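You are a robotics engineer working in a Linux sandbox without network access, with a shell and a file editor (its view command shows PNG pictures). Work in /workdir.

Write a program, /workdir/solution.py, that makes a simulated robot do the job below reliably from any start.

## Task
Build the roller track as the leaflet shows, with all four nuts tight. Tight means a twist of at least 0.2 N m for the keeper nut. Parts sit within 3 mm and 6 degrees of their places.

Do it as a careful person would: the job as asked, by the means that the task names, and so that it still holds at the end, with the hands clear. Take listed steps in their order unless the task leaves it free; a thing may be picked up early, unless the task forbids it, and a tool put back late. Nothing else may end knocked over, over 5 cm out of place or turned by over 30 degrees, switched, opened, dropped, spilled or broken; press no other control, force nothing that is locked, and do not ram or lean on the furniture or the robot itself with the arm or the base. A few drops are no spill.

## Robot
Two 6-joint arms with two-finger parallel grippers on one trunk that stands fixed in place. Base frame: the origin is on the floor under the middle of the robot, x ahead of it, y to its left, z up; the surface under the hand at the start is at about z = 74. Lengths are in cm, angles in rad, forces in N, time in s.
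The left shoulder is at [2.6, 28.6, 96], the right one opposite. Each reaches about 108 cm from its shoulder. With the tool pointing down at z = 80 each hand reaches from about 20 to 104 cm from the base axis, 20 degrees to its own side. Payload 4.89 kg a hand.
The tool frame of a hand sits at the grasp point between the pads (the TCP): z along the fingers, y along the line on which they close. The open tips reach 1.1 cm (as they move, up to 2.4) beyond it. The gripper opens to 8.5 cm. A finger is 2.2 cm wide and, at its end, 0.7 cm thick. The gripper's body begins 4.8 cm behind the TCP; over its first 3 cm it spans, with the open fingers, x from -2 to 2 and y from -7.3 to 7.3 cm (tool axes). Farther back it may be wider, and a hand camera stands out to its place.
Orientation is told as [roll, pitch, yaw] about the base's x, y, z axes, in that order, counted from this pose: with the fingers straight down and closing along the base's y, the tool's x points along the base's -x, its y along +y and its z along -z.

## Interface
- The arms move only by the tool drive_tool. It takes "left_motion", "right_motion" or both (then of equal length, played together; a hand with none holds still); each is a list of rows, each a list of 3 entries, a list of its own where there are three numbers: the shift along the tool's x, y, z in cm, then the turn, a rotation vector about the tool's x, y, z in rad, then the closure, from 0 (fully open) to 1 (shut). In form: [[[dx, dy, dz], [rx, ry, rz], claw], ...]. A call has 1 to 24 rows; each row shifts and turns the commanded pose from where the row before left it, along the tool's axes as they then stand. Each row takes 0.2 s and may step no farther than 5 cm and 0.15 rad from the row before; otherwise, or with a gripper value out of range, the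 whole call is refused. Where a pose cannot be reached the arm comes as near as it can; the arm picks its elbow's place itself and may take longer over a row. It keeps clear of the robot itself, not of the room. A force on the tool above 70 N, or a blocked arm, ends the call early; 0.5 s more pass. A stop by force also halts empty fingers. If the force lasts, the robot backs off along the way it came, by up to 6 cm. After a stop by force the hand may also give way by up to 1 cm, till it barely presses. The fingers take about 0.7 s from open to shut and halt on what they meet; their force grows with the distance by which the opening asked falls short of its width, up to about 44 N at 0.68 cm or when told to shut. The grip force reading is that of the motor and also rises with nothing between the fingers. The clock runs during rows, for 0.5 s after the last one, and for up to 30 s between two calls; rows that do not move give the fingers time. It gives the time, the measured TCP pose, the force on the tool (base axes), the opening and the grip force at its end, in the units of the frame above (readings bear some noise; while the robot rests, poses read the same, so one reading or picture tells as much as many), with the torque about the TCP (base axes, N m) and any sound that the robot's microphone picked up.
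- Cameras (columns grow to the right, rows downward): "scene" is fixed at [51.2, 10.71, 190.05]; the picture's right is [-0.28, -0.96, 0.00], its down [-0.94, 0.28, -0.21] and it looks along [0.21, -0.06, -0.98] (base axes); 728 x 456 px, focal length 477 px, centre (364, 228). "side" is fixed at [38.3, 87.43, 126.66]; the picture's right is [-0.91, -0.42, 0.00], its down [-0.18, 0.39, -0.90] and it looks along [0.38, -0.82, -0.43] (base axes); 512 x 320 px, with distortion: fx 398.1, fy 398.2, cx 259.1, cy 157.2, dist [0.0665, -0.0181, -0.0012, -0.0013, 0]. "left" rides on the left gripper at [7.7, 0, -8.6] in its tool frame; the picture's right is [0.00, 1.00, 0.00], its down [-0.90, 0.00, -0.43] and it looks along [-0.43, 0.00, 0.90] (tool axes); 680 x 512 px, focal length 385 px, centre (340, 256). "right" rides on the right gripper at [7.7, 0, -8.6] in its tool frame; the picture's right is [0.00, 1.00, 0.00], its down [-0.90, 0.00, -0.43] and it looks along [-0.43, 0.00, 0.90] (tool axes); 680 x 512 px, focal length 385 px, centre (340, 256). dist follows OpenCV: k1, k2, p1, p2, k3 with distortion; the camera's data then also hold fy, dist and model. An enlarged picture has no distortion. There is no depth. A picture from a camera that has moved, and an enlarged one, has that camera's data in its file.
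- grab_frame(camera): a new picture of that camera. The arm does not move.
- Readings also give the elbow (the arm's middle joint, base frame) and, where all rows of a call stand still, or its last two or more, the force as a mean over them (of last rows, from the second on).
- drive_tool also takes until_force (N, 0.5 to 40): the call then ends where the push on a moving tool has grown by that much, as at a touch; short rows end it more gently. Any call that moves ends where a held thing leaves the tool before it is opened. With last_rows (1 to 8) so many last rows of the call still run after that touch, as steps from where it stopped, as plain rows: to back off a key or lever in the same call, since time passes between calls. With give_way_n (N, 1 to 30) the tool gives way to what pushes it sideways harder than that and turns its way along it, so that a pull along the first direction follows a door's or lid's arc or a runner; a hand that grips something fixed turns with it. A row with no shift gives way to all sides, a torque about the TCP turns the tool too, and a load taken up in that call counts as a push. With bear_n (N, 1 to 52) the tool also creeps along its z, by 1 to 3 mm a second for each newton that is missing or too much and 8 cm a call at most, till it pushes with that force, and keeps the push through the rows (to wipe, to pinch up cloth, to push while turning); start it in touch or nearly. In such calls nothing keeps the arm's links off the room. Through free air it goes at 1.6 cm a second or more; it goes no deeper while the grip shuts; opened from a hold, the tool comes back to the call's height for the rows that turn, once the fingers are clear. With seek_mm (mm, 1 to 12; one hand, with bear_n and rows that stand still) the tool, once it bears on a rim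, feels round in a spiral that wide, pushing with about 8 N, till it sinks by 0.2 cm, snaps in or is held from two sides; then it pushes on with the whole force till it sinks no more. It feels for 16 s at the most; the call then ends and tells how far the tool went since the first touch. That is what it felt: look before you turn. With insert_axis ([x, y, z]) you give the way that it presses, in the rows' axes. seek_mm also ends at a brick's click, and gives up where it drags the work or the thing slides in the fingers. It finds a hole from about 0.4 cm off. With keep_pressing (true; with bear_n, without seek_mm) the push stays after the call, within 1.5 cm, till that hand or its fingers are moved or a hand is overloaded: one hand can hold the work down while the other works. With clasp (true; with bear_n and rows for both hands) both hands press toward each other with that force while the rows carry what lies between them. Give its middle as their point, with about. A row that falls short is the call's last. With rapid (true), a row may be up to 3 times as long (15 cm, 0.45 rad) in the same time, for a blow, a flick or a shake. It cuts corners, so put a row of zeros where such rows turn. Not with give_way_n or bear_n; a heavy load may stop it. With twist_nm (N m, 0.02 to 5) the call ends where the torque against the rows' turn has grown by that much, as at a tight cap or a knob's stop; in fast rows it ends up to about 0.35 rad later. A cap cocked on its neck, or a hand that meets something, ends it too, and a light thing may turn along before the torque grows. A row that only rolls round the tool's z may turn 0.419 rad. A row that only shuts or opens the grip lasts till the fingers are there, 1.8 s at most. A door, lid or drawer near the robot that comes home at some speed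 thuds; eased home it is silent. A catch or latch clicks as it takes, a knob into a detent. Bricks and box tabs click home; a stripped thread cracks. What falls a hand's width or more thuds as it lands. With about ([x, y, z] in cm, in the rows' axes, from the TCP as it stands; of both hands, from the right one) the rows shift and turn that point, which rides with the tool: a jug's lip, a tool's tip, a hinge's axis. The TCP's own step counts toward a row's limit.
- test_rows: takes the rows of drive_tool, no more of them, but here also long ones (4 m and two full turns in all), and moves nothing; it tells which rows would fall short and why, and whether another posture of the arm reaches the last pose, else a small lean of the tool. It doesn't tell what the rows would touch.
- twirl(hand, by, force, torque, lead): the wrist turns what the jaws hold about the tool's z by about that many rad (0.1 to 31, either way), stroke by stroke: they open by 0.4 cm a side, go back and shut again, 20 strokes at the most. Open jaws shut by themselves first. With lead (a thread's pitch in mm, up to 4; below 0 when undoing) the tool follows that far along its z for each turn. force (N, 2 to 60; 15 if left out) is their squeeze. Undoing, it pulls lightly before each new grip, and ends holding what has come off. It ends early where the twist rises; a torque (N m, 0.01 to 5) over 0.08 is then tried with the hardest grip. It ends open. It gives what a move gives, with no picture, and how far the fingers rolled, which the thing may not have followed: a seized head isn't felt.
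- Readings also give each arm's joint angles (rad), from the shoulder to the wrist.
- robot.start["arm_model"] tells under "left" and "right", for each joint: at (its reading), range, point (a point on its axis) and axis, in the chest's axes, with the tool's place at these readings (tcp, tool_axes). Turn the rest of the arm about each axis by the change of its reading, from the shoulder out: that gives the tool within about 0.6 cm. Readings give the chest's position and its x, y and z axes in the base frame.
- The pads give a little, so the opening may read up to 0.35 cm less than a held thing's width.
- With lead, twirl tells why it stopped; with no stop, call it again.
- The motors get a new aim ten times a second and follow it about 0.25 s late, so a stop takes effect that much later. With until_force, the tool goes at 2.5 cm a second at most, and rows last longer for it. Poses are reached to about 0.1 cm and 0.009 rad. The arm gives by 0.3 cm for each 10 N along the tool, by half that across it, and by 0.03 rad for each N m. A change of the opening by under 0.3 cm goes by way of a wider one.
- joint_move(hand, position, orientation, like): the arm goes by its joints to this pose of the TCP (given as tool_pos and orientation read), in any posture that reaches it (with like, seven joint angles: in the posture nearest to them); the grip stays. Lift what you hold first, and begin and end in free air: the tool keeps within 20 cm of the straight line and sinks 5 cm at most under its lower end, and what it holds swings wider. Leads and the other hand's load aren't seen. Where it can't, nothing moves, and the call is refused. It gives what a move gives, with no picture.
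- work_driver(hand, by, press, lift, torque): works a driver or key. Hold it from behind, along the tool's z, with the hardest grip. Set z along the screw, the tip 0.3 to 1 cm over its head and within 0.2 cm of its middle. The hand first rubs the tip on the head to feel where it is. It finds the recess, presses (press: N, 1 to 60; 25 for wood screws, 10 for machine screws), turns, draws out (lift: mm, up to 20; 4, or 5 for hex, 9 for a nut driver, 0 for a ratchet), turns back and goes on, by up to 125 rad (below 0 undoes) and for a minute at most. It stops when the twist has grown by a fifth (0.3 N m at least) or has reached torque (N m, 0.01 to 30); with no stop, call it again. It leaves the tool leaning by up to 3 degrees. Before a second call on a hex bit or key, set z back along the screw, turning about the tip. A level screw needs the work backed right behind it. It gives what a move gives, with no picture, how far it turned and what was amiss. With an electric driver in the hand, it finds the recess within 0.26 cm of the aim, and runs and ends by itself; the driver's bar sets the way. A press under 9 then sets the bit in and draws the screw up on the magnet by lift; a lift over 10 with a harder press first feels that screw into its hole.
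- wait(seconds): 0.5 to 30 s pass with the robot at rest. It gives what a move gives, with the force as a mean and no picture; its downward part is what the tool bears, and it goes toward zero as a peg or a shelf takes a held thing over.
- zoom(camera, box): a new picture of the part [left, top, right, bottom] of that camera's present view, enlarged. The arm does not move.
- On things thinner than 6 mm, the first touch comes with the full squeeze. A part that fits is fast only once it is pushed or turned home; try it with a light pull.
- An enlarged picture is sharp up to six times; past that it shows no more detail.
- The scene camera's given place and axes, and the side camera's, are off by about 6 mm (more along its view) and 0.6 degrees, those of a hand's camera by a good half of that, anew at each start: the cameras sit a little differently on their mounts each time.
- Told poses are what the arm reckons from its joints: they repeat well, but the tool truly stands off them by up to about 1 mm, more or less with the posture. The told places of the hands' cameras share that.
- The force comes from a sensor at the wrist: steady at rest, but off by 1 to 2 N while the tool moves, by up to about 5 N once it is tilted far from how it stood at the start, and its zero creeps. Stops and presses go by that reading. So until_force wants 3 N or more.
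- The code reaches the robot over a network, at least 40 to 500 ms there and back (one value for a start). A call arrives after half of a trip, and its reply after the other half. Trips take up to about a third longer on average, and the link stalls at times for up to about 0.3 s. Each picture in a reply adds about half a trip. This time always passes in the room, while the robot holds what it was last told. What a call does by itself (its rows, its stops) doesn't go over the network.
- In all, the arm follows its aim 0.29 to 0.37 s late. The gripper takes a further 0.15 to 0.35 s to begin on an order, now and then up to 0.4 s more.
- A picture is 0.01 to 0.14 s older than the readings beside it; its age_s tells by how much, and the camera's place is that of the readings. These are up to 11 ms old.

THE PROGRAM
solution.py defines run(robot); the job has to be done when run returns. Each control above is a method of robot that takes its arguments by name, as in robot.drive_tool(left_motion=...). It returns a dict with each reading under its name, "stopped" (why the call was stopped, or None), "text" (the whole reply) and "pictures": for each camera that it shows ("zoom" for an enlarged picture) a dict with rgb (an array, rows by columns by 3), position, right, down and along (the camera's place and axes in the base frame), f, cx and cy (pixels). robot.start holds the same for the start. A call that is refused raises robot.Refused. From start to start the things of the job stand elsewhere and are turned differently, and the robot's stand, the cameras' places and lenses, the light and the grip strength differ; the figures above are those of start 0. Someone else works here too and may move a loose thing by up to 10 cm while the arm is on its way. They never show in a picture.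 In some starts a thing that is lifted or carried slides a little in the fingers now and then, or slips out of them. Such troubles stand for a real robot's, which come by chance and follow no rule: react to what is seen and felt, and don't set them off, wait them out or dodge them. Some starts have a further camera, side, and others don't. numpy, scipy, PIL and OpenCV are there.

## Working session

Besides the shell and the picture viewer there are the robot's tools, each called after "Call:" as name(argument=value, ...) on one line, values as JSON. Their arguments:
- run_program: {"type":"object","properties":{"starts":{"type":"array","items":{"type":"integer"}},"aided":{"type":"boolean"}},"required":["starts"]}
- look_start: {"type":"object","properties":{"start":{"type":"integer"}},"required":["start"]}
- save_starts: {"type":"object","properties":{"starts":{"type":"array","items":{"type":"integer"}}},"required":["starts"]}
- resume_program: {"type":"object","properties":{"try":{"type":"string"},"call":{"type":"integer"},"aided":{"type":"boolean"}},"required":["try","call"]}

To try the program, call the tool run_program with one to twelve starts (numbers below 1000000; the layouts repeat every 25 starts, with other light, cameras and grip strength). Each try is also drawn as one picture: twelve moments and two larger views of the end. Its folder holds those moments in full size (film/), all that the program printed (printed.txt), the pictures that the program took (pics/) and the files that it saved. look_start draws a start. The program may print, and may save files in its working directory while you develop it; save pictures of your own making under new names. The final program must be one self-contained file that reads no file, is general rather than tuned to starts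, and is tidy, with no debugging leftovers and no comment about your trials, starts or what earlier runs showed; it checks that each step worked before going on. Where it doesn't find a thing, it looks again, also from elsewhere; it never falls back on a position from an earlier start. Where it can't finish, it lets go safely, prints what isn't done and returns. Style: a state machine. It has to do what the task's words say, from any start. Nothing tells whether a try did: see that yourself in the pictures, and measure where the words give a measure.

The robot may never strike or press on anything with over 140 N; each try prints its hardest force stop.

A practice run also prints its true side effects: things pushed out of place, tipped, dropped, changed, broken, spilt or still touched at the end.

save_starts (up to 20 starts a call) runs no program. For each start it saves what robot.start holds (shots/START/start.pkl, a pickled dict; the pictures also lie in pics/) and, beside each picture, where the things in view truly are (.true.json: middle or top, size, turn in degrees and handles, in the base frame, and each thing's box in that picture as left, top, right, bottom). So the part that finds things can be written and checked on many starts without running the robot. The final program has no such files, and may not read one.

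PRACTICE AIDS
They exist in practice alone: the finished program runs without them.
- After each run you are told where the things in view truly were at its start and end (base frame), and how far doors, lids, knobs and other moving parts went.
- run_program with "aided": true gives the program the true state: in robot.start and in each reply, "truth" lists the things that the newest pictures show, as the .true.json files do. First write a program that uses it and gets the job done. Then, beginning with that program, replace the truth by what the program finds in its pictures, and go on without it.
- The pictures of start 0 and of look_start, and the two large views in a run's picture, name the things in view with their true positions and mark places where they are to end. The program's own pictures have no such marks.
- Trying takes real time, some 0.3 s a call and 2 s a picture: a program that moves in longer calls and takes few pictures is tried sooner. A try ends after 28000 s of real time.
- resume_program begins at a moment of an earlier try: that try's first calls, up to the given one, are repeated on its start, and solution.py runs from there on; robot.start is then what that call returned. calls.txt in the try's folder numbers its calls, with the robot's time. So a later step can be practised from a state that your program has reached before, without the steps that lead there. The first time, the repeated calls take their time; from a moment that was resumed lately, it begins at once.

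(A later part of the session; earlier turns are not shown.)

```bash
cd /workdir; ls -la . src dev runs; wc -l src/*.py dev/*.py; cat src/a_geom.py src/b_models.py
```

```text
.:
total 76
drwxr-xr-x  8 agent agent  4096 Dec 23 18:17 .
drwxr-xr-x 22 root  root   4096 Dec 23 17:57 ..
drwxr-xr-x  2 agent agent  4096 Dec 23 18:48 dev
drwxr-xr-x  2 agent agent  4096 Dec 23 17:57 pics
drwxr-xr-x 19 agent agent  4096 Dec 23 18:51 runs
drwxr-xr-x 22 agent agent  4096 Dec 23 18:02 shots
-rw-r--r--  1 agent agent 43480 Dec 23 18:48 solution.py
drwxr-xr-x  2 agent agent  4096 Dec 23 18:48 src
drwxr-xr-x  3 agent agent  4096 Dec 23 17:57 start0

dev:
total 12960
drwxr-xr-x 2 agent agent    4096 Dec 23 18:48 .
drwxr-xr-x 8 agent agent    4096 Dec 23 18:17 ..
-rw-r--r-- 1 agent agent    5660 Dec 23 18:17 ba.py
-rw-r--r-- 1 agent agent    1494 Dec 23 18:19 ba2.py
-rw-r--r-- 1 agent agent    1812 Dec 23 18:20 ba3.py
-rw-r--r-- 1 agent agent    2376 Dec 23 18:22 ba4.py
-rw-r--r-- 1 agent agent    1880 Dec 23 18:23 ba4_cam.pkl
-rw-r--r-- 1 agent agent    1880 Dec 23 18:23 ba4_tool.pkl
-rw-r--r-- 1 agent agent    1430 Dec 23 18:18 ba_004_start0_tool.pkl
-rw-r--r-- 1 agent agent    1763 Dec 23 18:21 ba_cam.pkl
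-rw-r--r-- 1 agent agent    1763 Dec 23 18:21 ba_tool.pkl
-rw-r--r-- 1 agent agent    2399 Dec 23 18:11 base.py
-rw-r--r-- 1 agent agent    1006 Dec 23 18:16 chk.py
-rw-r--r-- 1 agent agent    3434 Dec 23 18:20 core.py
-rw-r--r-- 1 agent agent    1713 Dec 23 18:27 d1.pkl
-rw-r--r-- 1 agent agent    1588 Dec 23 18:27 d1.py
-rw-r--r-- 1 agent agent    1489 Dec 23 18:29 d2.py
-rw-r--r-- 1 agent agent    1761 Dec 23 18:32 d3.pkl
-rw-r--r-- 1 agent agent    1309 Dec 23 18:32 d3.py
-rw-r--r-- 1 agent agent    1532 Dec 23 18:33 d4.py
-rw-r--r-- 1 agent agent    3026 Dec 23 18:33 d5.py
-rw-r--r-- 1 agent agent    3949 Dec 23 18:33 dims.py
-rw-r--r-- 1 agent agent    1060 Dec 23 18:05 e1.py
-rw-r--r-- 1 agent agent    1876 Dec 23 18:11 e2.py
-rw-r--r-- 1 agent agent    1546 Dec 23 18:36 e3.py
-rw-r--r-- 1 agent agent    2529 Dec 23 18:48 e4.py
-rw-r--r-- 1 agent agent     772 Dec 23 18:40 lib.py
-rw-r--r-- 1 agent agent 4143658 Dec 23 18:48 m1.png
-rw-r--r-- 1 agent agent 2155164 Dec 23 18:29 m2.png
-rw-r--r-- 1 agent agent 3199034 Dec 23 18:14 m3.png
-rw-r--r-- 1 agent agent 1795046 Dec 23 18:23 m_cam.png
-rw-r--r-- 1 agent agent 1796834 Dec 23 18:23 m_tool.png
-rw-r--r-- 1 agent agent     822 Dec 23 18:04 montage.py
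-rw-r--r-- 1 agent agent    9386 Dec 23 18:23 o1.txt
-rw-r--r-- 1 agent agent    9427 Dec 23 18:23 o2.txt
-rw-r--r-- 1 agent agent     339 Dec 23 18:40 p1.py
-rw-r--r-- 1 agent agent    1105 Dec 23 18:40 p2.py
-rw-r--r-- 1 agent agent     298 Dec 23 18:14 pk.py
-rw-r--r-- 1 agent agent    3362 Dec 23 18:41 plates.pkl
-rw-r--r-- 1 agent agent    1124 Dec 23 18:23 pv.py
-rw-r--r-- 1 agent agent    2850 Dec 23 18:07 tri.py

runs:
total 76
drwxr-xr-x 19 agent agent 4096 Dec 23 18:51 .
drwxr-xr-x  8 agent agent 4096 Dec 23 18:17 ..
drwxr-xr-x  4 agent agent 4096 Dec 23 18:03 002_start0
drwxr-xr-x  4 agent agent 4096 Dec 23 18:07 003_start0
drwxr-xr-x  4 agent agent 4096 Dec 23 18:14 004_start0
drwxr-xr-x  4 agent agent 4096 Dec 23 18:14 004_start25
drwxr-xr-x  4 agent agent 4096 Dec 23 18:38 005_start0
drwxr-xr-x  4 agent agent 4096 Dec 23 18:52 006_start1
drwxr-xr-x  4 agent agent 4096 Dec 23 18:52 006_start10
drwxr-xr-x  4 agent agent 4096 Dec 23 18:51 006_start11
drwxr-xr-x  4 agent agent 4096 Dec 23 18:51 006_start12
drwxr-xr-x  4 agent agent 4096 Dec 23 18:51 006_start13
drwxr-xr-x  4 agent agent 4096 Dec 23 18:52 006_start2
drwxr-xr-x  4 agent agent 4096 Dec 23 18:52 006_start3
drwxr-xr-x  4 agent agent 4096 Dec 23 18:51 006_start4
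drwxr-xr-x  4 agent agent 4096 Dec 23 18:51 006_start5
drwxr-xr-x  4 agent agent 4096 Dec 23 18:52 006_start6
drwxr-xr-x  4 agent agent 4096 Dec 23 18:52 006_start7
drwxr-xr-x  4 agent agent 4096 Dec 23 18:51 006_start9

src:
total 60
drwxr-xr-x 2 agent agent 4096 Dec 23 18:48 .
drwxr-xr-x 8 agent agent 4096 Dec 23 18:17 ..
-rw-r--r-- 1 agent agent 7469 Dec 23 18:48 a_geom.py
-rw-r--r-- 1 agent agent 7293 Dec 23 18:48 b_models.py
-rw-r--r-- 1 agent agent 9071 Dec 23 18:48 c_sight.py
-rw-r--r-- 1 agent agent 5543 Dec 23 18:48 d_find.py
-rw-r--r-- 1 agent agent 5886 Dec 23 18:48 e_arm.py
-rw-r--r-- 1 agent agent 5689 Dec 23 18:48 f_world.py
  186 src/a_geom.py
  147 src/b_models.py
  183 src/c_sight.py
  103 src/d_find.py
  125 src/e_arm.py
  121 src/f_world.py
  100 dev/ba.py
   24 dev/ba2.py
   35 dev/ba3.py
   44 dev/ba4.py
   47 dev/base.py
   18 dev/chk.py
   74 dev/core.py
   23 dev/d1.py
   24 dev/d2.py
   25 dev/d3.py
   24 dev/d4.py
   45 dev/d5.py
   66 dev/dims.py
   20 dev/e1.py
   33 dev/e2.py
   34 dev/e3.py
   47 dev/e4.py
   14 dev/lib.py
   16 dev/montage.py
    7 dev/p1.py
   19 dev/p2.py
    7 dev/pk.py
   22 dev/pv.py
   37 dev/tri.py
 1670 total
import functools
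import itertools
import math

import cv2
import numpy as np
from scipy import ndimage
from scipy.spatial.transform import Rotation

cv2.setNumThreads(1)

# ----------------------------------------------------------------------------------------------
# Geometry. A pose is a 4 x 4 matrix; lengths are in cm.
# ----------------------------------------------------------------------------------------------

X, Y, Z = np.eye(3)


def pose(position=(0, 0, 0), rotation=None):
    T = np.eye(4)
    T[:3, 3] = position
    if rotation is not None:
        T[:3, :3] = rotation
    return T


def rot(vector):
    return cv2.Rodrigues(np.array(vector, float))[0]


def rotvec(R):
    return Rotation.from_matrix(R[:3, :3]).as_rotvec()


def swing(a, b):
    """The least rotation that takes the direction a to b."""
    axis = np.cross(a, b)
    return rot((unit(axis) if norm(axis) > 1e-9 else Y) * math.atan2(norm(axis), a @ b))


def turn(vector):
    return pose(rotation=rot(vector))


def inv(T):
    return np.linalg.inv(T)


def apply(T, points):
    """Points moved by a pose, or by each of an array of poses."""
    shift = T[:3, 3] if T.ndim == 2 else T[:, None, :3, 3]
    return np.asarray(points, float) @ np.swapaxes(T[..., :3, :3], -1, -2) + shift


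def shifted(T, vector):
    T = T.copy()
    T[..., :3, 3] += vector
    return T


def norm(v):
    return np.linalg.norm(v, axis=-1)


def unit(v):
    return v / np.maximum(norm(v), 1e-9)[..., None]


def angle_between(A, B):
    """The angle of the turn from one pose to another."""
    return math.acos(np.clip((np.sum(A[:3, :3] * B[:3, :3]) - 1) / 2, -1, 1))


def box(x, y, z):
    """A box between the given (low, high) limits."""
    limits = np.array([x, y, z], float)
    return limits.mean(1), abs(limits[:, 1] - limits[:, 0]) / 2, (False, False, False)


def rod(x, y, z, radius):
    """A cylinder; the coordinate that is given as (low, high) limits is its axis."""
    is_round = tuple(np.isscalar(v) for v in (x, y, z))
    centre, half, _ = box(*[(v - radius, v + radius) if np.isscalar(v) else v for v in (x, y, z)])
    return centre, half, is_round


def circle(centre, half, axis, side, step):
    """Points, tangents and outward directions of one rim of a cylinder."""
    u, v = np.eye(3)[(axis + 1) % 3], np.eye(3)[(axis + 2) % 3]
    radius = half @ u
    a = np.linspace(0, 2 * np.pi, max(12, int(2 * np.pi * radius / step)), endpoint=False)[:, None]
    out = np.cos(a) * u + np.sin(a) * v
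    along = side * np.eye(3)[axis]
    return centre + radius * out + half * along, np.cross(along, out), out, np.tile(along, (len(a), 1))


def segment(a, b, step):
    """Points and tangents along a straight edge, without its very ends."""
    a, b = np.array(a, float), np.array(b, float)
    n = max(2, int(norm(b - a) / step))
    s = (np.arange(n)[:, None] + 1) / (n + 1)
    return a + s * (b - a), np.tile(unit(b - a), (n, 1))


class Shape:
    """A union of boxes and cylinders, with bores; it knows the edges that it shows to an eye."""

    def __init__(self, solids, step=0.2, bores=(), lines=None):
        self.centre, self.half, self.round = (np.array(v) for v in zip(*solids))
        self.is_round = self.round.any(1)
        self.radius = (self.half * self.round).max(1)
        self.step = step
        self.low, self.high = (self.centre - self.half).min(0), (self.centre + self.half).max(0)
        self.reach = norm(np.maximum(-self.low, self.high))
        self.hulls = []
        edges = []
        for centre, half, is_round in solids:
            rims = self._rims(centre, half, is_round)
            self.hulls.append(np.vstack([rim[0] for rim in rims]) if any(is_round) else
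                              centre + half * np.array(list(itertools.product((-1, 1), repeat=3))))
            edges += [self._creases(*rim) for rim in rims]
        if lines is not None:
            edges = [segment(a, b, step) for a, b in lines]
        for bore in bores:
            edges += [rim[:2] for rim in self._rims(*bore)]
        self.points, self.tangents = (np.vstack(v) for v in zip(*edges))
        self.corners = np.vstack(self.hulls)

    def _rims(self, centre, half, is_round):
        if any(is_round):
            return [circle(centre, half, is_round.index(False), side, self.step) for side in (-1, 1)]
        rims = []
        for axis, s, t in itertools.product(range(3), (-1, 1), (-1, 1)):
            e, u, v = np.eye(3)[axis], s * np.eye(3)[(axis + 1) % 3], t * np.eye(3)[(axis + 2) % 3]
            points, tangents = segment(centre + half * (u + v - e), centre + half * (u + v + e), self.step)
            rims.append((points, tangents, np.tile(u, (len(points), 1)), np.tile(v, (len(points), 1))))
        return rims

    def _creases(self, points, tangents, u, v):
        """Keeps the parts of an edge that are neither buried nor flush with a neighbouring solid."""
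        filled = sum((self.distance(points + 0.02 * (s * u + t * v)) < 0).astype(int)
                     for s in (-1, 1) for t in (-1, 1))
        return points[filled % 2 == 1], tangents[filled % 2 == 1]

    def distance(self, points, which=slice(None)):
        """Signed distance of points from the surface."""
        d = points[:, None] - self.centre[which]
        rounded = self.round[which]
        radial = np.sqrt(((d * rounded) ** 2).sum(2)) - self.radius[which]
        q = np.where(rounded, -1e3, abs(d) - self.half[which])
        radial = np.where(self.is_round[which], radial, -1e3)
        outside = np.sqrt((np.maximum(q, 0) ** 2).sum(2) + np.maximum(radial, 0) ** 2)
        return (outside + np.minimum(np.maximum(q.max(2), radial), 0)).min(1)

    def hides(self, eye, points, shrink=0.015):
        """Which of the points lie behind (or in) the shape, seen from the eye."""
        ray = (points - eye)[:, None]
        ray = np.where(abs(ray) < 1e-9, 1e-9, ray)
        start = eye - self.centre
        half = self.half - shrink
        a, b = (-half - start) / ray, (half - start) / ray
        enter, leave = np.minimum(a, b).max(2), np.maximum(a, b).min(2)
        k = self.is_round
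        if k.any():
            flat, offset = ray * self.round[k], start[k] * self.round[k]
            qa, qb = (flat ** 2).sum(2), (flat * offset).sum(2)
            disc = qb ** 2 - qa * ((offset ** 2).sum(1) - (self.radius[k] - shrink) ** 2)
            root = np.sqrt(np.maximum(disc, 0))
            enter[:, k] = np.maximum(enter[:, k], (-qb - root) / qa)
            leave[:, k] = np.where(disc > 0, np.minimum(leave[:, k], (-qb + root) / qa), -1)
        return ((enter < leave) & (enter < 1) & (leave > 0)).any(1)

    def edges(self, eye):
        """Points and tangents of the creases and of the cylinders' outlines, hidden ones included."""
        parts = [(self.points, self.tangents)]
        for k in np.flatnonzero(self.is_round):
            axis = 1.0 - self.round[k]
            towards = (eye - self.centre[k]) * self.round[k]
            ratio = self.radius[k] / max(norm(towards), 1e-6)
            if ratio < 0.9:
                towards = unit(towards)
                across = np.cross(axis, towards) * math.sqrt(1 - ratio ** 2)
                for side in (-1, 1):
                    middle = self.centre[k] + self.radius[k] * (ratio * towards + side * across)
                    parts.append(segment(middle - self.half[k] * axis, middle + self.half[k] * axis, self.step))
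        return (np.vstack(v) for v in zip(*parts))


# ----------------------------------------------------------------------------------------------
# Models. The plate's frame lies on the table, with x along the rollers and y towards the guide pins.
# ----------------------------------------------------------------------------------------------

TABLE_HEIGHT = 74.0
SIDES = (-1, 1)


def walls(x, y, half_x, half_y, thick, z):
    """Four walls round a rectangular hole."""
    return [solid for s in SIDES for solid in (
        box((x + s * half_x, x + s * (half_x + thick)), (y - half_y - thick, y + half_y + thick), z),
        box((x - half_x, x + half_x), (y + s * half_y, y + s * (half_y + thick)), z))]


def plate_solids():
    yield box((-8, 8), (-18.95, 18.95), (0.15, 1))
    yield from walls(0, -16.2, 2.05, 0.85, 0.49, (1, 2.95))
    for s in SIDES:
        yield box((s * 5.16, s * 7.64), (-13.48, 13.48), (1, 2.78))
        yield rod(s * 3.4, 16.5, (1, 4), 0.9)
        yield rod(s * 3.4, 16.5, (4, 8.08), 0.49)
        for y in (-7.5, 0, 7.5):
            yield from walls(s * 6.4, y, 0.85, 1.35, 0.39, (2.78, 3.75))
        for t in SIDES:
            yield rod(s * 6.4, t * 12, (2.78, 5), 0.9)
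            yield rod(s * 6.4, t * 12, (5, 6.82), 0.4)
            yield rod(s * 6.7, t * 17.58, (1, 1.14), 0.71)


def wood_solids():
    """The rollers' rack and the stop's holder."""
    yield from walls(8.35, -27.92, 2.08, 0.88, 0.8, (0, 2))
    for s in SIDES:
        x = (1.5 + s * 2.92, 1.5 + s * 4.1)
        yield box(x, (23.24, 42.64), (0, 0.75))
        yield box((-1.42, 4.42), (32.94 + s * 6.9, 32.94 + s * 8.25), (0, 0.3))
        for y in (-9.3, -5.8, -1.75, 1.75, 5.8, 9.3):
            yield box(x, (32.56 + y, 33.32 + y), (0.75, 1.3))


PLATE = Shape(list(plate_solids()))
WOOD = Shape(list(wood_solids()), 0.3)

# The leaflet's stand, from the middle of its lower edge: a sheet that leans back.
LEAFLET = Shape([box((0.57 * z, 19), (-21, 21), (z - 1, z)) for z in range(1, 27)], 0.7, lines=[
    ((0, -21, 0.2), (0, 21, 0.2)), ((15, -21, 26.3), (15, 21, 26.3)),
    *[((0, s * 21, 0.2), (15, s * 21, 26.3)) for s in SIDES]])

# The table's top, and the room's walls and door frame, which hem it in: (low, high) in x and y.
TABLE_TOP = np.array([(-25.5, -66.5), (44, 66.5)])
ROOM = np.array([[(44.5, -200), (200, 200)], [(-200, -200), (200, -69.5)], [(-200, -200), (-49, -58)]])


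class Kind:
    """A kind of part. Its frame has the plate's axes when it is in place.

    half: half its size; axis: the axis that it is round about; flips: axes of half turns that leave
    it alike; ups: what may point up when it lies loose; seats: its places; entry: how far it slides home."""

    def __init__(self, name, shape, half, axis, flips, ups, seats, entry):
        self.name, self.shape, self.half, self.axis = name, shape, np.array(half), axis
        self.flips = [np.eye(4)] + [turn(np.pi * flip) for flip in flips]
        self.seats = [pose(seat) for seat in seats]
        self.entry = entry
        self.rests = [pose(abs(up) @ self.half * Z, swing(up, Z)) for up in ups]

    def is_upright_round(self, T):
        return self.axis is not None and abs(T[2, self.axis]) > 0.7

    def likenesses(self):
        """Turns of the part that leave it alike."""
        spins = [np.eye(4)] if self.axis is None else [
            turn(a * np.eye(3)[self.axis]) for a in np.radians(np.arange(0, 360, 15))]
        return np.array([spin @ flip for spin in spins for flip in self.flips])

    def apart(self, A, B):
        """Distance and angle between two poses, likeness allowed for."""
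        angle = min(angle_between(A @ flip, B) if self.axis is None else
                    math.acos(np.clip((A @ flip)[:3, self.axis] @ B[:3, self.axis], -1, 1)) for flip in self.flips)
        return norm(A[:3, 3] - B[:3, 3]), angle


BLOCK = Kind("bearing block",
             Shape([box((-0.785, 0.785), (-1.275, 1.275), (-1.1, -0.03)),
                    *[box((-0.785, 0.785), (s * 0.7, s * 1.275), (-0.03, 1.08)) for s in SIDES]], 0.1),
             (0.8, 1.3, 1.1), None, [Z], [Z, X, Y, -Z],
             [(s * 6.4, y, 3.9) for s in (1, -1) for y in (7.5, 0, -7.5)], 1.0)
ROLLER = Kind("track roller", Shape([rod((-4.92, 4.92), 0, 0, 1.9), rod((-7.17, 7.17), 0, 0, 0.5)], 0.15),
              (7.2, 1.9, 1.9), 0, [Z], [Z], [(0, y, 4.38) for y in (-7.5, 0, 7.5)], 1.15)
BAR = Kind("keeper bar", Shape([box((-1.09, 1.09), (-13.49, 13.49), (-0.5, 0.47))], 0.15,
                               [rod(0, s * 12, (-0.5, 0.47), 0.47) for s in SIDES]),
           (1.1, 13.5, 0.5), None, [X, Y, Z], [Z, X], [(s * 6.4, 0, 5.5) for s in (1, -1)], 2.0)
NUT = Kind("keeper nut", Shape([rod(0, 0, (-0.33, 0.76), 1.25)], 0.08, [rod(0, 0, (-0.33, 0.76), 0.43)]),
           (1.3, 1.3, 0.75), 2, [], [Z, X], [(s * 6.4, t * 12, 6.75) for t in SIDES for s in (1, -1)], 1.0)
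GUIDE = Kind("guide roller", Shape([rod(0, 0, (-1.95, 1.95), 1.4)], 0.1, [rod(0, 0, (-1.95, 1.95), 0.53)]),
             (1.4, 1.4, 2.0), 2, [X], [Z, X], [(s * 3.4, 16.5, 6.0) for s in (1, -1)], 4.2)
STOP = Kind("length stop", Shape([box((-1.95, 1.95), (-0.775, 0.775), (-3.68, 3.7))], 0.15),
            (2.0, 0.8, 3.75), None, [X, Y, Z], [Z, Y, X], [(0, -16.2, 4.75)], 2.0)
KINDS = (BLOCK, ROLLER, BAR, NUT, GUIDE, STOP)  # in the leaflet's order

# The hand, in the tool's frame.
FULL_OPENING = 8.5
DOWN = np.diag([-1.0, 1.0, -1.0])
MOUNT = pose((7.69, 0, -8.6), rot(-0.444 * Y) @ rot(np.pi / 2 * Z))

# The edges of the open fingers that the hand's camera sees best.
FINGER_EDGES = Shape([box((-0.1, 0.1), (-0.1, 0.1), (20, 20.1))], 0.1, lines=[
    (np.multiply(a, (1, s, 1)), np.multiply(b, (1, s, 1))) for s in SIDES for a, b in (
        ((1.1, 4.4, 0.6), (1.1, 4.4, -2.5)), ((1.1, 4.915, 0.6), (1.1, 4.915, -2.5)),
        ((1.1, 4.35, 0.79), (1.1, 4.9, 0.79)), ((1.1, 4.35, -2.605), (1.1, 4.9, -2.605)),
        ((0.6, 4.27, 1.165), (-0.7, 4.27, 1.165)), ((-1.11, 4.27, 0.5), (-1.11, 4.27, -2.3)))])


def finger_tip(opening):
    """How far the finger tips reach beyond the TCP."""
    return math.sqrt(5.7 ** 2 - (opening / 2 - 0.53) ** 2) - 3.26


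def hand_solids(opening):
    w, tip = opening / 2, finger_tip(opening)
    for s in SIDES:
        yield box((-1.1, 1.1), (s * w, s * (w + 0.7)), (tip - 3.8, tip))
        yield box((-0.85, 0.85), (s * (w + 0.7), s * (w + 1.45)), (tip - 3.8, tip - 0.75))
        yield box((-1.4, 1.4), (s * w, s * (w + 3.3)), (tip - 6, tip - 3.8))
    yield box((-2, 2), (-7.3, 7.3), (-10.3, -4.9))
    yield box((-3.8, 3.8), (-3.8, 3.8), (-20, -10.3))
    yield box((-5.5, -3.1), (-1.6, 1.6), (-12.5, -8.6))


@functools.lru_cache(None)
def hand_shape(opening):
    return Shape(list(hand_solids(opening)), 5)


@functools.lru_cache(None)
def hand_points(opening):
    """Points on the undersides and flanks of the hand and of its camera."""
    points = []
    for centre, half, _ in [*hand_solids(opening), box((6.3, 10), (-1.4, 1.4), (-12, -8.5))]:
        spacing = 0.4 if half[1] < 0.5 else 1.0 if centre[2] > -12 else 2.0
        x, y = (np.linspace(-1, 1, 1 + math.ceil(2 * h / spacing)) for h in half[:2])
        points += [centre + half * (u, v, 1) for u in x for v in y]
        points += [centre + half * (u, v, z) for u in SIDES for v in SIDES for z in (-1, 0, 0.5)]
    return np.array(points)
```

```bash
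cd /workdir; cat src/c_sight.py src/d_find.py
```

```text
# ----------------------------------------------------------------------------------------------
# Pictures, and fitting the edges of a shape to them.
# ----------------------------------------------------------------------------------------------

def sample(image, pixels):
    """Bilinear values of an image at an array of (column, row) places."""
    flat = pixels.reshape(-1, 2).astype(np.float32)
    padded = np.vstack([flat, np.zeros((-len(flat) % 512, 2), np.float32)]).reshape(-1, 512, 2)
    values = cv2.remap(image, padded, None, cv2.INTER_LINEAR, borderMode=cv2.BORDER_REPLICATE)
    return values.reshape(-1, *image.shape[2:])[:len(flat)].reshape(*pixels.shape[:-1], *image.shape[2:])


class Sight:
    """One picture, with the pose of its camera and the bodies that may stand in the way."""

    def __init__(self, picture, camera, blockers=(), arm=None):
        self.rgb = picture["rgb"]
        self.size = np.array(self.rgb.shape[1::-1])
        self.f = picture["f"]
        self.centre = np.array([picture["cx"], picture["cy"]]) - 0.5
        self.camera = camera
        self.blockers = list(blockers)
        self.arm = arm
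        self.tool = arm.tool if arm else None
        self.tones = [cv2.GaussianBlur(np.log(self.rgb.astype(np.float32) + 30), (0, 0), 0.6)]
        self.tensors = {}

    @property
    def eye(self):
        return self.camera[:3, 3]

    def project(self, points):
        local = (points - self.eye) @ self.camera[:3, :3]
        return self.centre + self.f * local[..., :2] / np.maximum(local[..., 2:], 0.5)

    def scale(self, point):
        """Pixels per cm at a point."""
        return self.f / max((point - self.eye) @ self.camera[:3, 2], 3.0)

    def onto(self, pixels, height):
        """Where the rays through the pixels meet a level plane."""
        rays = np.concatenate([(pixels - self.centre) / self.f, np.ones(pixels.shape[:-1] + (1,))], -1)
        rays = rays @ self.camera[:3, :3].T
        return self.eye + rays * (height - self.eye[2]) / np.minimum(rays[..., 2:], -1e-3)

    def frames(self, pixels, margin=3):
        return ((pixels > margin) & (pixels < self.size - 1 - margin)).all(-1)

    def sees(self, points, others=()):
        """Which points are in the picture with neither a blocker nor one of the others before them."""
        seen = self.frames(self.project(points))
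        for shape, T in [*self.blockers, *others]:
            if seen.any():
                back = inv(T)
                seen[seen] = ~shape.hides(apply(back, self.eye), apply(back, points[seen]), -0.04)
        return seen

    def outline(self, shape, T, others=(), limit=900):
        """Visible edge points of a shape (base frame), their pixels and their normals in the picture."""
        eye = apply(inv(T), self.eye)
        points, tangents = shape.edges(eye)
        keep = np.flatnonzero(self.frames(self.project(apply(T, points))))
        keep = keep[::1 + len(keep) // (2 * limit)]
        keep = keep[~shape.hides(eye, points[keep])]
        points, tangents = apply(T, points[keep]), tangents[keep] @ T[:3, :3].T
        keep = self.sees(points, others) & (norm(np.cross(tangents, unit(points - self.eye))) > 0.2)
        points, tangents = points[keep], tangents[keep]
        pixels = self.project(points)
        along = unit(self.project(points + 0.01 * tangents) - pixels)
        return points, pixels, along[:, ::-1] * (-1, 1)

    def tone(self, level):
        while len(self.tones) <= level:
            self.tones.append(cv2.pyrDown(self.tones[-1]))
        return self.tones[level]

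    def steps(self, pixels, normals, reach):
        """The three clearest steps of tone along each normal: their offsets and weights.

        A step counts only as far as it lasts, so seams and scratches are passed over."""
        level = max(0, math.ceil(math.log2(reach / 7)))
        n = math.ceil(2 * reach / 2 ** level) + 1
        s = np.arange(-n - 5, n + 6) * 0.5
        line = pixels[:, None] / 2 ** level + s[:, None] * normals[:, None]
        aside = 1.3 * normals[:, None, ::-1] * (-1, 1)
        profile = sum(sample(self.tone(level), line + k * aside) for k in (-1, 0, 1)) / 3
        narrow = profile[:, 6:-4] - profile[:, 4:-6]
        slope = norm(narrow)
        lasting = ((profile[:, 10:] - profile[:, :-10]) * unit(narrow)).sum(2)
        before, here, after = slope[:, :-2], slope[:, 1:-1], slope[:, 2:]
        height = np.minimum(3 * here, lasting[:, 1:-1]) * (here >= before) * (here > after)
        offset = s[6:-6] + 0.25 * np.clip((before - after) / np.minimum(before - 2 * here + after, -1e-9), -2, 2)
        best = np.argsort(-height, 1)[:, :3]
        weight = np.clip((np.take_along_axis(height, best, 1) - 0.05) / 0.25, 0, 1)
        return np.take_along_axis(offset, best, 1) * 2 ** level, weight

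    def edginess(self, pixels, normals, level):
        """How well the picture shows an edge with that normal at each pixel, from -1 to 1."""
        if level not in self.tensors:
            gx, gy = (cv2.Sobel(self.tone(level), -1, *d, scale=1 / 8) for d in ((1, 0), (0, 1)))
            self.tensors[level] = np.stack([(gx * gx).sum(2), (gx * gy).sum(2), (gy * gy).sum(2)], 2)
        xx, xy, yy = np.moveaxis(sample(self.tensors[level], pixels / 2 ** level), -1, 0)
        nx, ny = normals.T.astype(np.float32)
        across = np.maximum(xx * nx * nx + 2 * xy * nx * ny + yy * ny * ny, 0)
        lead = np.sqrt(across) - np.sqrt(np.maximum(xx + yy - across, 0))
        return lead / (abs(lead) + 0.06)

    def leverage(self, points, normals, frame):
        """Pixels that each edge point moves along its normal per small shift and turn in a frame."""
        local = (points - self.eye) @ self.camera[:3, :3]
        depth = local[:, 2:]
        slope = np.hstack([normals, -(normals * local[:, :2]).sum(1, keepdims=True) / depth]) * self.f / depth
        slope = slope @ self.camera[:3, :3].T @ frame[:3, :3]
        return np.hstack([slope, np.cross(apply(inv(frame), points), slope)])


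def twist(step):
    return pose(step[:3], rot(step[3:]))


def settle(leverage, offsets, weights, reach, stiffness, strayed):
    """The step that best brings edge points onto steps of tone, held back by a prior."""
    step = np.zeros(leverage.shape[1])
    rows = np.arange(len(offsets))
    for width in (0.7, 0.5, 0.35, 0.25, 0.2, 0.2):
        miss = (offsets - (leverage @ step)[:, None]) / np.maximum(width * reach, 0.6)[:, None]
        trust = weights / (1 + miss ** 2) ** 2
        choice = trust.argmax(1)
        weighted = leverage.T * (trust[rows, choice] / np.maximum(0.3 * reach, 1) ** 2)
        step = np.linalg.solve(weighted @ leverage + np.diag(stiffness),
                               weighted @ offsets[rows, choice] - stiffness * strayed)
    return step


def fit(shape, T, sights, freedom, slack, axes=None, others=()):
    """Moves a shape from the pose T till its edges match the pictures.

    freedom: how far it may plausibly shift along and turn about the given axes; slack: cm it may be off."""
    frame = pose(T[:3, 3], axes)
    start = inv(frame) @ T
    strayed = np.zeros(6)
    for share in (1, 0.5, 0.25, 0.12):
        terms = []
        for sight in sights:
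            points, pixels, normals = sight.outline(shape, T, others)
            if len(points) > 8:
                reach = max(2.0, share * slack * sight.scale(points.mean(0)))
                terms.append((sight.leverage(points, normals, frame), *sight.steps(pixels, normals, reach),
                              np.full(len(points), reach)))
        if not terms:
            break
        strayed += settle(*map(np.concatenate, zip(*terms)), 1 / np.array(freedom) ** 2, strayed)
        T = frame @ twist(strayed) @ start
    return T


def support(shape, T, sight, others=(), within=0.05):
    """The share of a shape's visible edge points that lie on a step of tone, and their number."""
    points, pixels, normals = sight.outline(shape, T, others)
    if len(points) < 8:
        return 0.0, len(points)
    reach = max(1.2, within * sight.scale(points.mean(0)))
    offsets, weights = sight.steps(pixels, normals, reach + 1)
    return float((np.minimum(2 * weights, 1) * (abs(offsets) < reach)).max(1).mean()), len(points)


def lock_on(shape, T, sight, shifts, others=()):
    """Of the given shifts of a shape, the one under which its edges show best, with its score."""
    points, _, normals = sight.outline(shape, T, others, limit=250)
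    if len(points) < 8:
        return -1.0, T
    spacing = np.sort(norm(shifts - shifts[0]))[1] * sight.scale(points.mean(0))
    level = int(np.clip(round(math.log2(spacing / 1.5)), 0, 4))
    scores = sight.edginess(sight.project(points + shifts[:, None]), normals, level).mean(1)
    return scores.max(), shifted(T, shifts[scores.argmax()])


def grid(reach, spacing, u=X, v=Y):
    """Shifts on a square grid in the plane of u and v."""
    s = np.arange(-round(reach / spacing), round(reach / spacing) + 1) * spacing
    return (s[:, None, None] * u + s[None, :, None] * v).reshape(-1, 3)


# ----------------------------------------------------------------------------------------------
# Finding things by colour and outline.
# ----------------------------------------------------------------------------------------------

def ramp(value, low, high):
    return np.clip((value - low) / (high - low), 0, 1)


def tints(sight):
    """Warmth, greenness and brightness of each pixel, as log ratios to the blue table top."""
    r, g, b = cv2.split(np.log(cv2.GaussianBlur(sight.rgb.astype(np.float32), (0, 0), 1.0) + 8))
    maps = np.stack([r - b, g - (r + b) / 2, (r + g + b) / 3])
    few = maps[:, ::6, ::6].reshape(3, -1)
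    few = few[:, few[2] > np.percentile(few[2], 25)]
    table = few[:, few[0] < np.percentile(few[0], 3) + 0.12]
    return maps - np.median(table, 1)[:, None, None]


def guess_plate(sight):
    """The likeliest place of a grey slab of the plate's size amid table top: (score, pose)."""
    warm, _, bright = tints(sight)
    bare = ramp(warm, 0.25, 0.12) * ramp(bright, -1.0, -0.7)
    grey = ramp(warm, 0.12, 0.25) * ramp(warm, 1.0, 0.8) * ramp(bright, 0.3, 0.0)
    shifts = grid(125, 1.0).reshape(251, 251, 3)
    best = (-1.0, None)
    for yaw in np.radians(np.arange(-90, 90, 4)):
        places = shifts @ rot(yaw * Z).T + (TABLE_HEIGHT + 1) * Z
        pixels = sight.project(places)
        inside, outside = (sample(m, pixels) * sight.frames(pixels) for m in (grey, bare))
        border = (cv2.blur(outside, (47, 25)) * 47 * 25 - cv2.blur(outside, (41, 19)) * 41 * 19) / 396
        scores = cv2.blur(inside - outside, (37, 15)) * border
        k = np.unravel_index(scores.argmax(), scores.shape)
        best = max(best, (scores[k], pose(places[k] - Z, rot(yaw * Z))), key=lambda b: b[0])
    return best


def match_plate(sight, guess, slack):
    """The plate's pose near a guess, from its edges, and the share of them that show."""
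    tries = [lock_on(PLATE, guess @ turn(a * Z), sight, grid(slack, 0.4)) for a in np.arange(-3, 4) * 0.02]
    T = fit(PLATE, max(tries, key=lambda t: t[0])[1], [sight], (1, 1, 0.3, 1e-3, 1e-3, 0.05), 0.6)
    return T, support(PLATE, T, sight, within=0.12)[0]


def find_leaflet(sights, plate):
    """The pose of the leaflet's stand behind the plate: white just inside its border, and not outside."""
    middle = np.array([7.5, 0, 13.2])
    inner, outer = (middle + (LEAFLET.points - middle) * k for k in (0.95, 1.06))
    whites = [ramp(warm, 0.2, 0.35) * ramp(bright, 0.0, 0.3) for warm, _, bright in map(tints, sights)]
    shifts = np.array([(x, y, 0) for x in np.arange(8, 28, 0.7) for y in np.arange(-20, 20, 0.7)]) @ plate[:3, :3].T
    best = (-1e9, None)
    for yaw in np.radians(np.arange(-24, 25, 3)):
        T = plate @ turn(yaw * Z)
        scores = 0
        for sight, white in zip(sights, whites):
            a, b = (sight.project(apply(T, border[::3]) + shifts[:, None]) for border in (inner, outer))
            scores = scores + ((sample(white, a) - sample(white, b)) * sight.frames(a) * sight.frames(b)).sum(1)
        best = max(best, (scores.max(), shifted(T, shifts[scores.argmax()])), key=lambda b: b[0])
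    return fit(LEAFLET, best[1], sights, (1, 1, 1e-3, 1e-4, 1e-4, 0.05), 0.8)


def find_fingers(sight):
    """The camera's place on its hand, roughly, from where the open fingers show."""
    right, down, along = sight.camera[:3, :3].T
    tries = [lock_on(FINGER_EDGES, shifted(sight.tool, depth * along), sight, grid(0.9, 0.08, right, down))
             for depth in np.arange(-1.2, 1.3, 0.15)]
    return inv(max(tries, key=lambda t: t[0])[1]) @ sight.camera


def calibrate(sights, plate, others):
    """Fits the plate's pose and the cameras' places on the hands to all the pictures at once.

    Each picture's hand may stand a little off its reading. Returns the plate's pose."""
    arms = sorted({sight.arm for sight in sights}, key=lambda arm: arm.side)
    spread = np.r_[1, 1, 0.5, 2e-4, 2e-4, 0.03, np.tile([0.5] * 3 + [0.01] * 3, len(arms)),
                   np.tile([0.04] * 3 + [6e-4] * 3, len(sights))]
    state = np.zeros(len(spread))
    mounts = {arm: arm.mount for arm in arms}
    for slack in (0.5, 0.3, 0.2, 0.1, 0.06, None):
        T = plate @ twist(state[:6])
        terms = []
        for k, sight in enumerate(sights):
            mount, stand = (slice(6 * i + 6, 6 * i + 12) for i in (arms.index(sight.arm), len(arms) + k))
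            sight.arm.mount = twist(state[mount]) @ mounts[sight.arm]
            tool = sight.tool @ twist(state[stand])
            sight.camera = tool @ sight.arm.mount
            if slack is None:
                continue
            hand, sight.blockers = sight.blockers, []
            fingers = sight.outline(FINGER_EDGES, tool)
            sight.blockers = hand
            for is_plate, (points, pixels, normals) in enumerate((fingers, sight.outline(PLATE, T, others, 400))):
                if len(points) > 20:
                    leverage = np.zeros((len(points), len(state)))
                    leverage[:, mount] = -sight.leverage(points, normals, tool)
                    leverage[:, stand] = is_plate * leverage[:, mount]
                    leverage[:, :6] = is_plate * sight.leverage(points, normals, T)
                    reach = max(2.0, slack * (1 if is_plate else 0.4) * sight.scale(points.mean(0)))
                    terms.append((leverage, *sight.steps(pixels, normals, reach), np.full(len(points), reach)))
        if terms:
            state += settle(*map(np.concatenate, zip(*terms)), 1 / spread ** 2, state)
    return T
```

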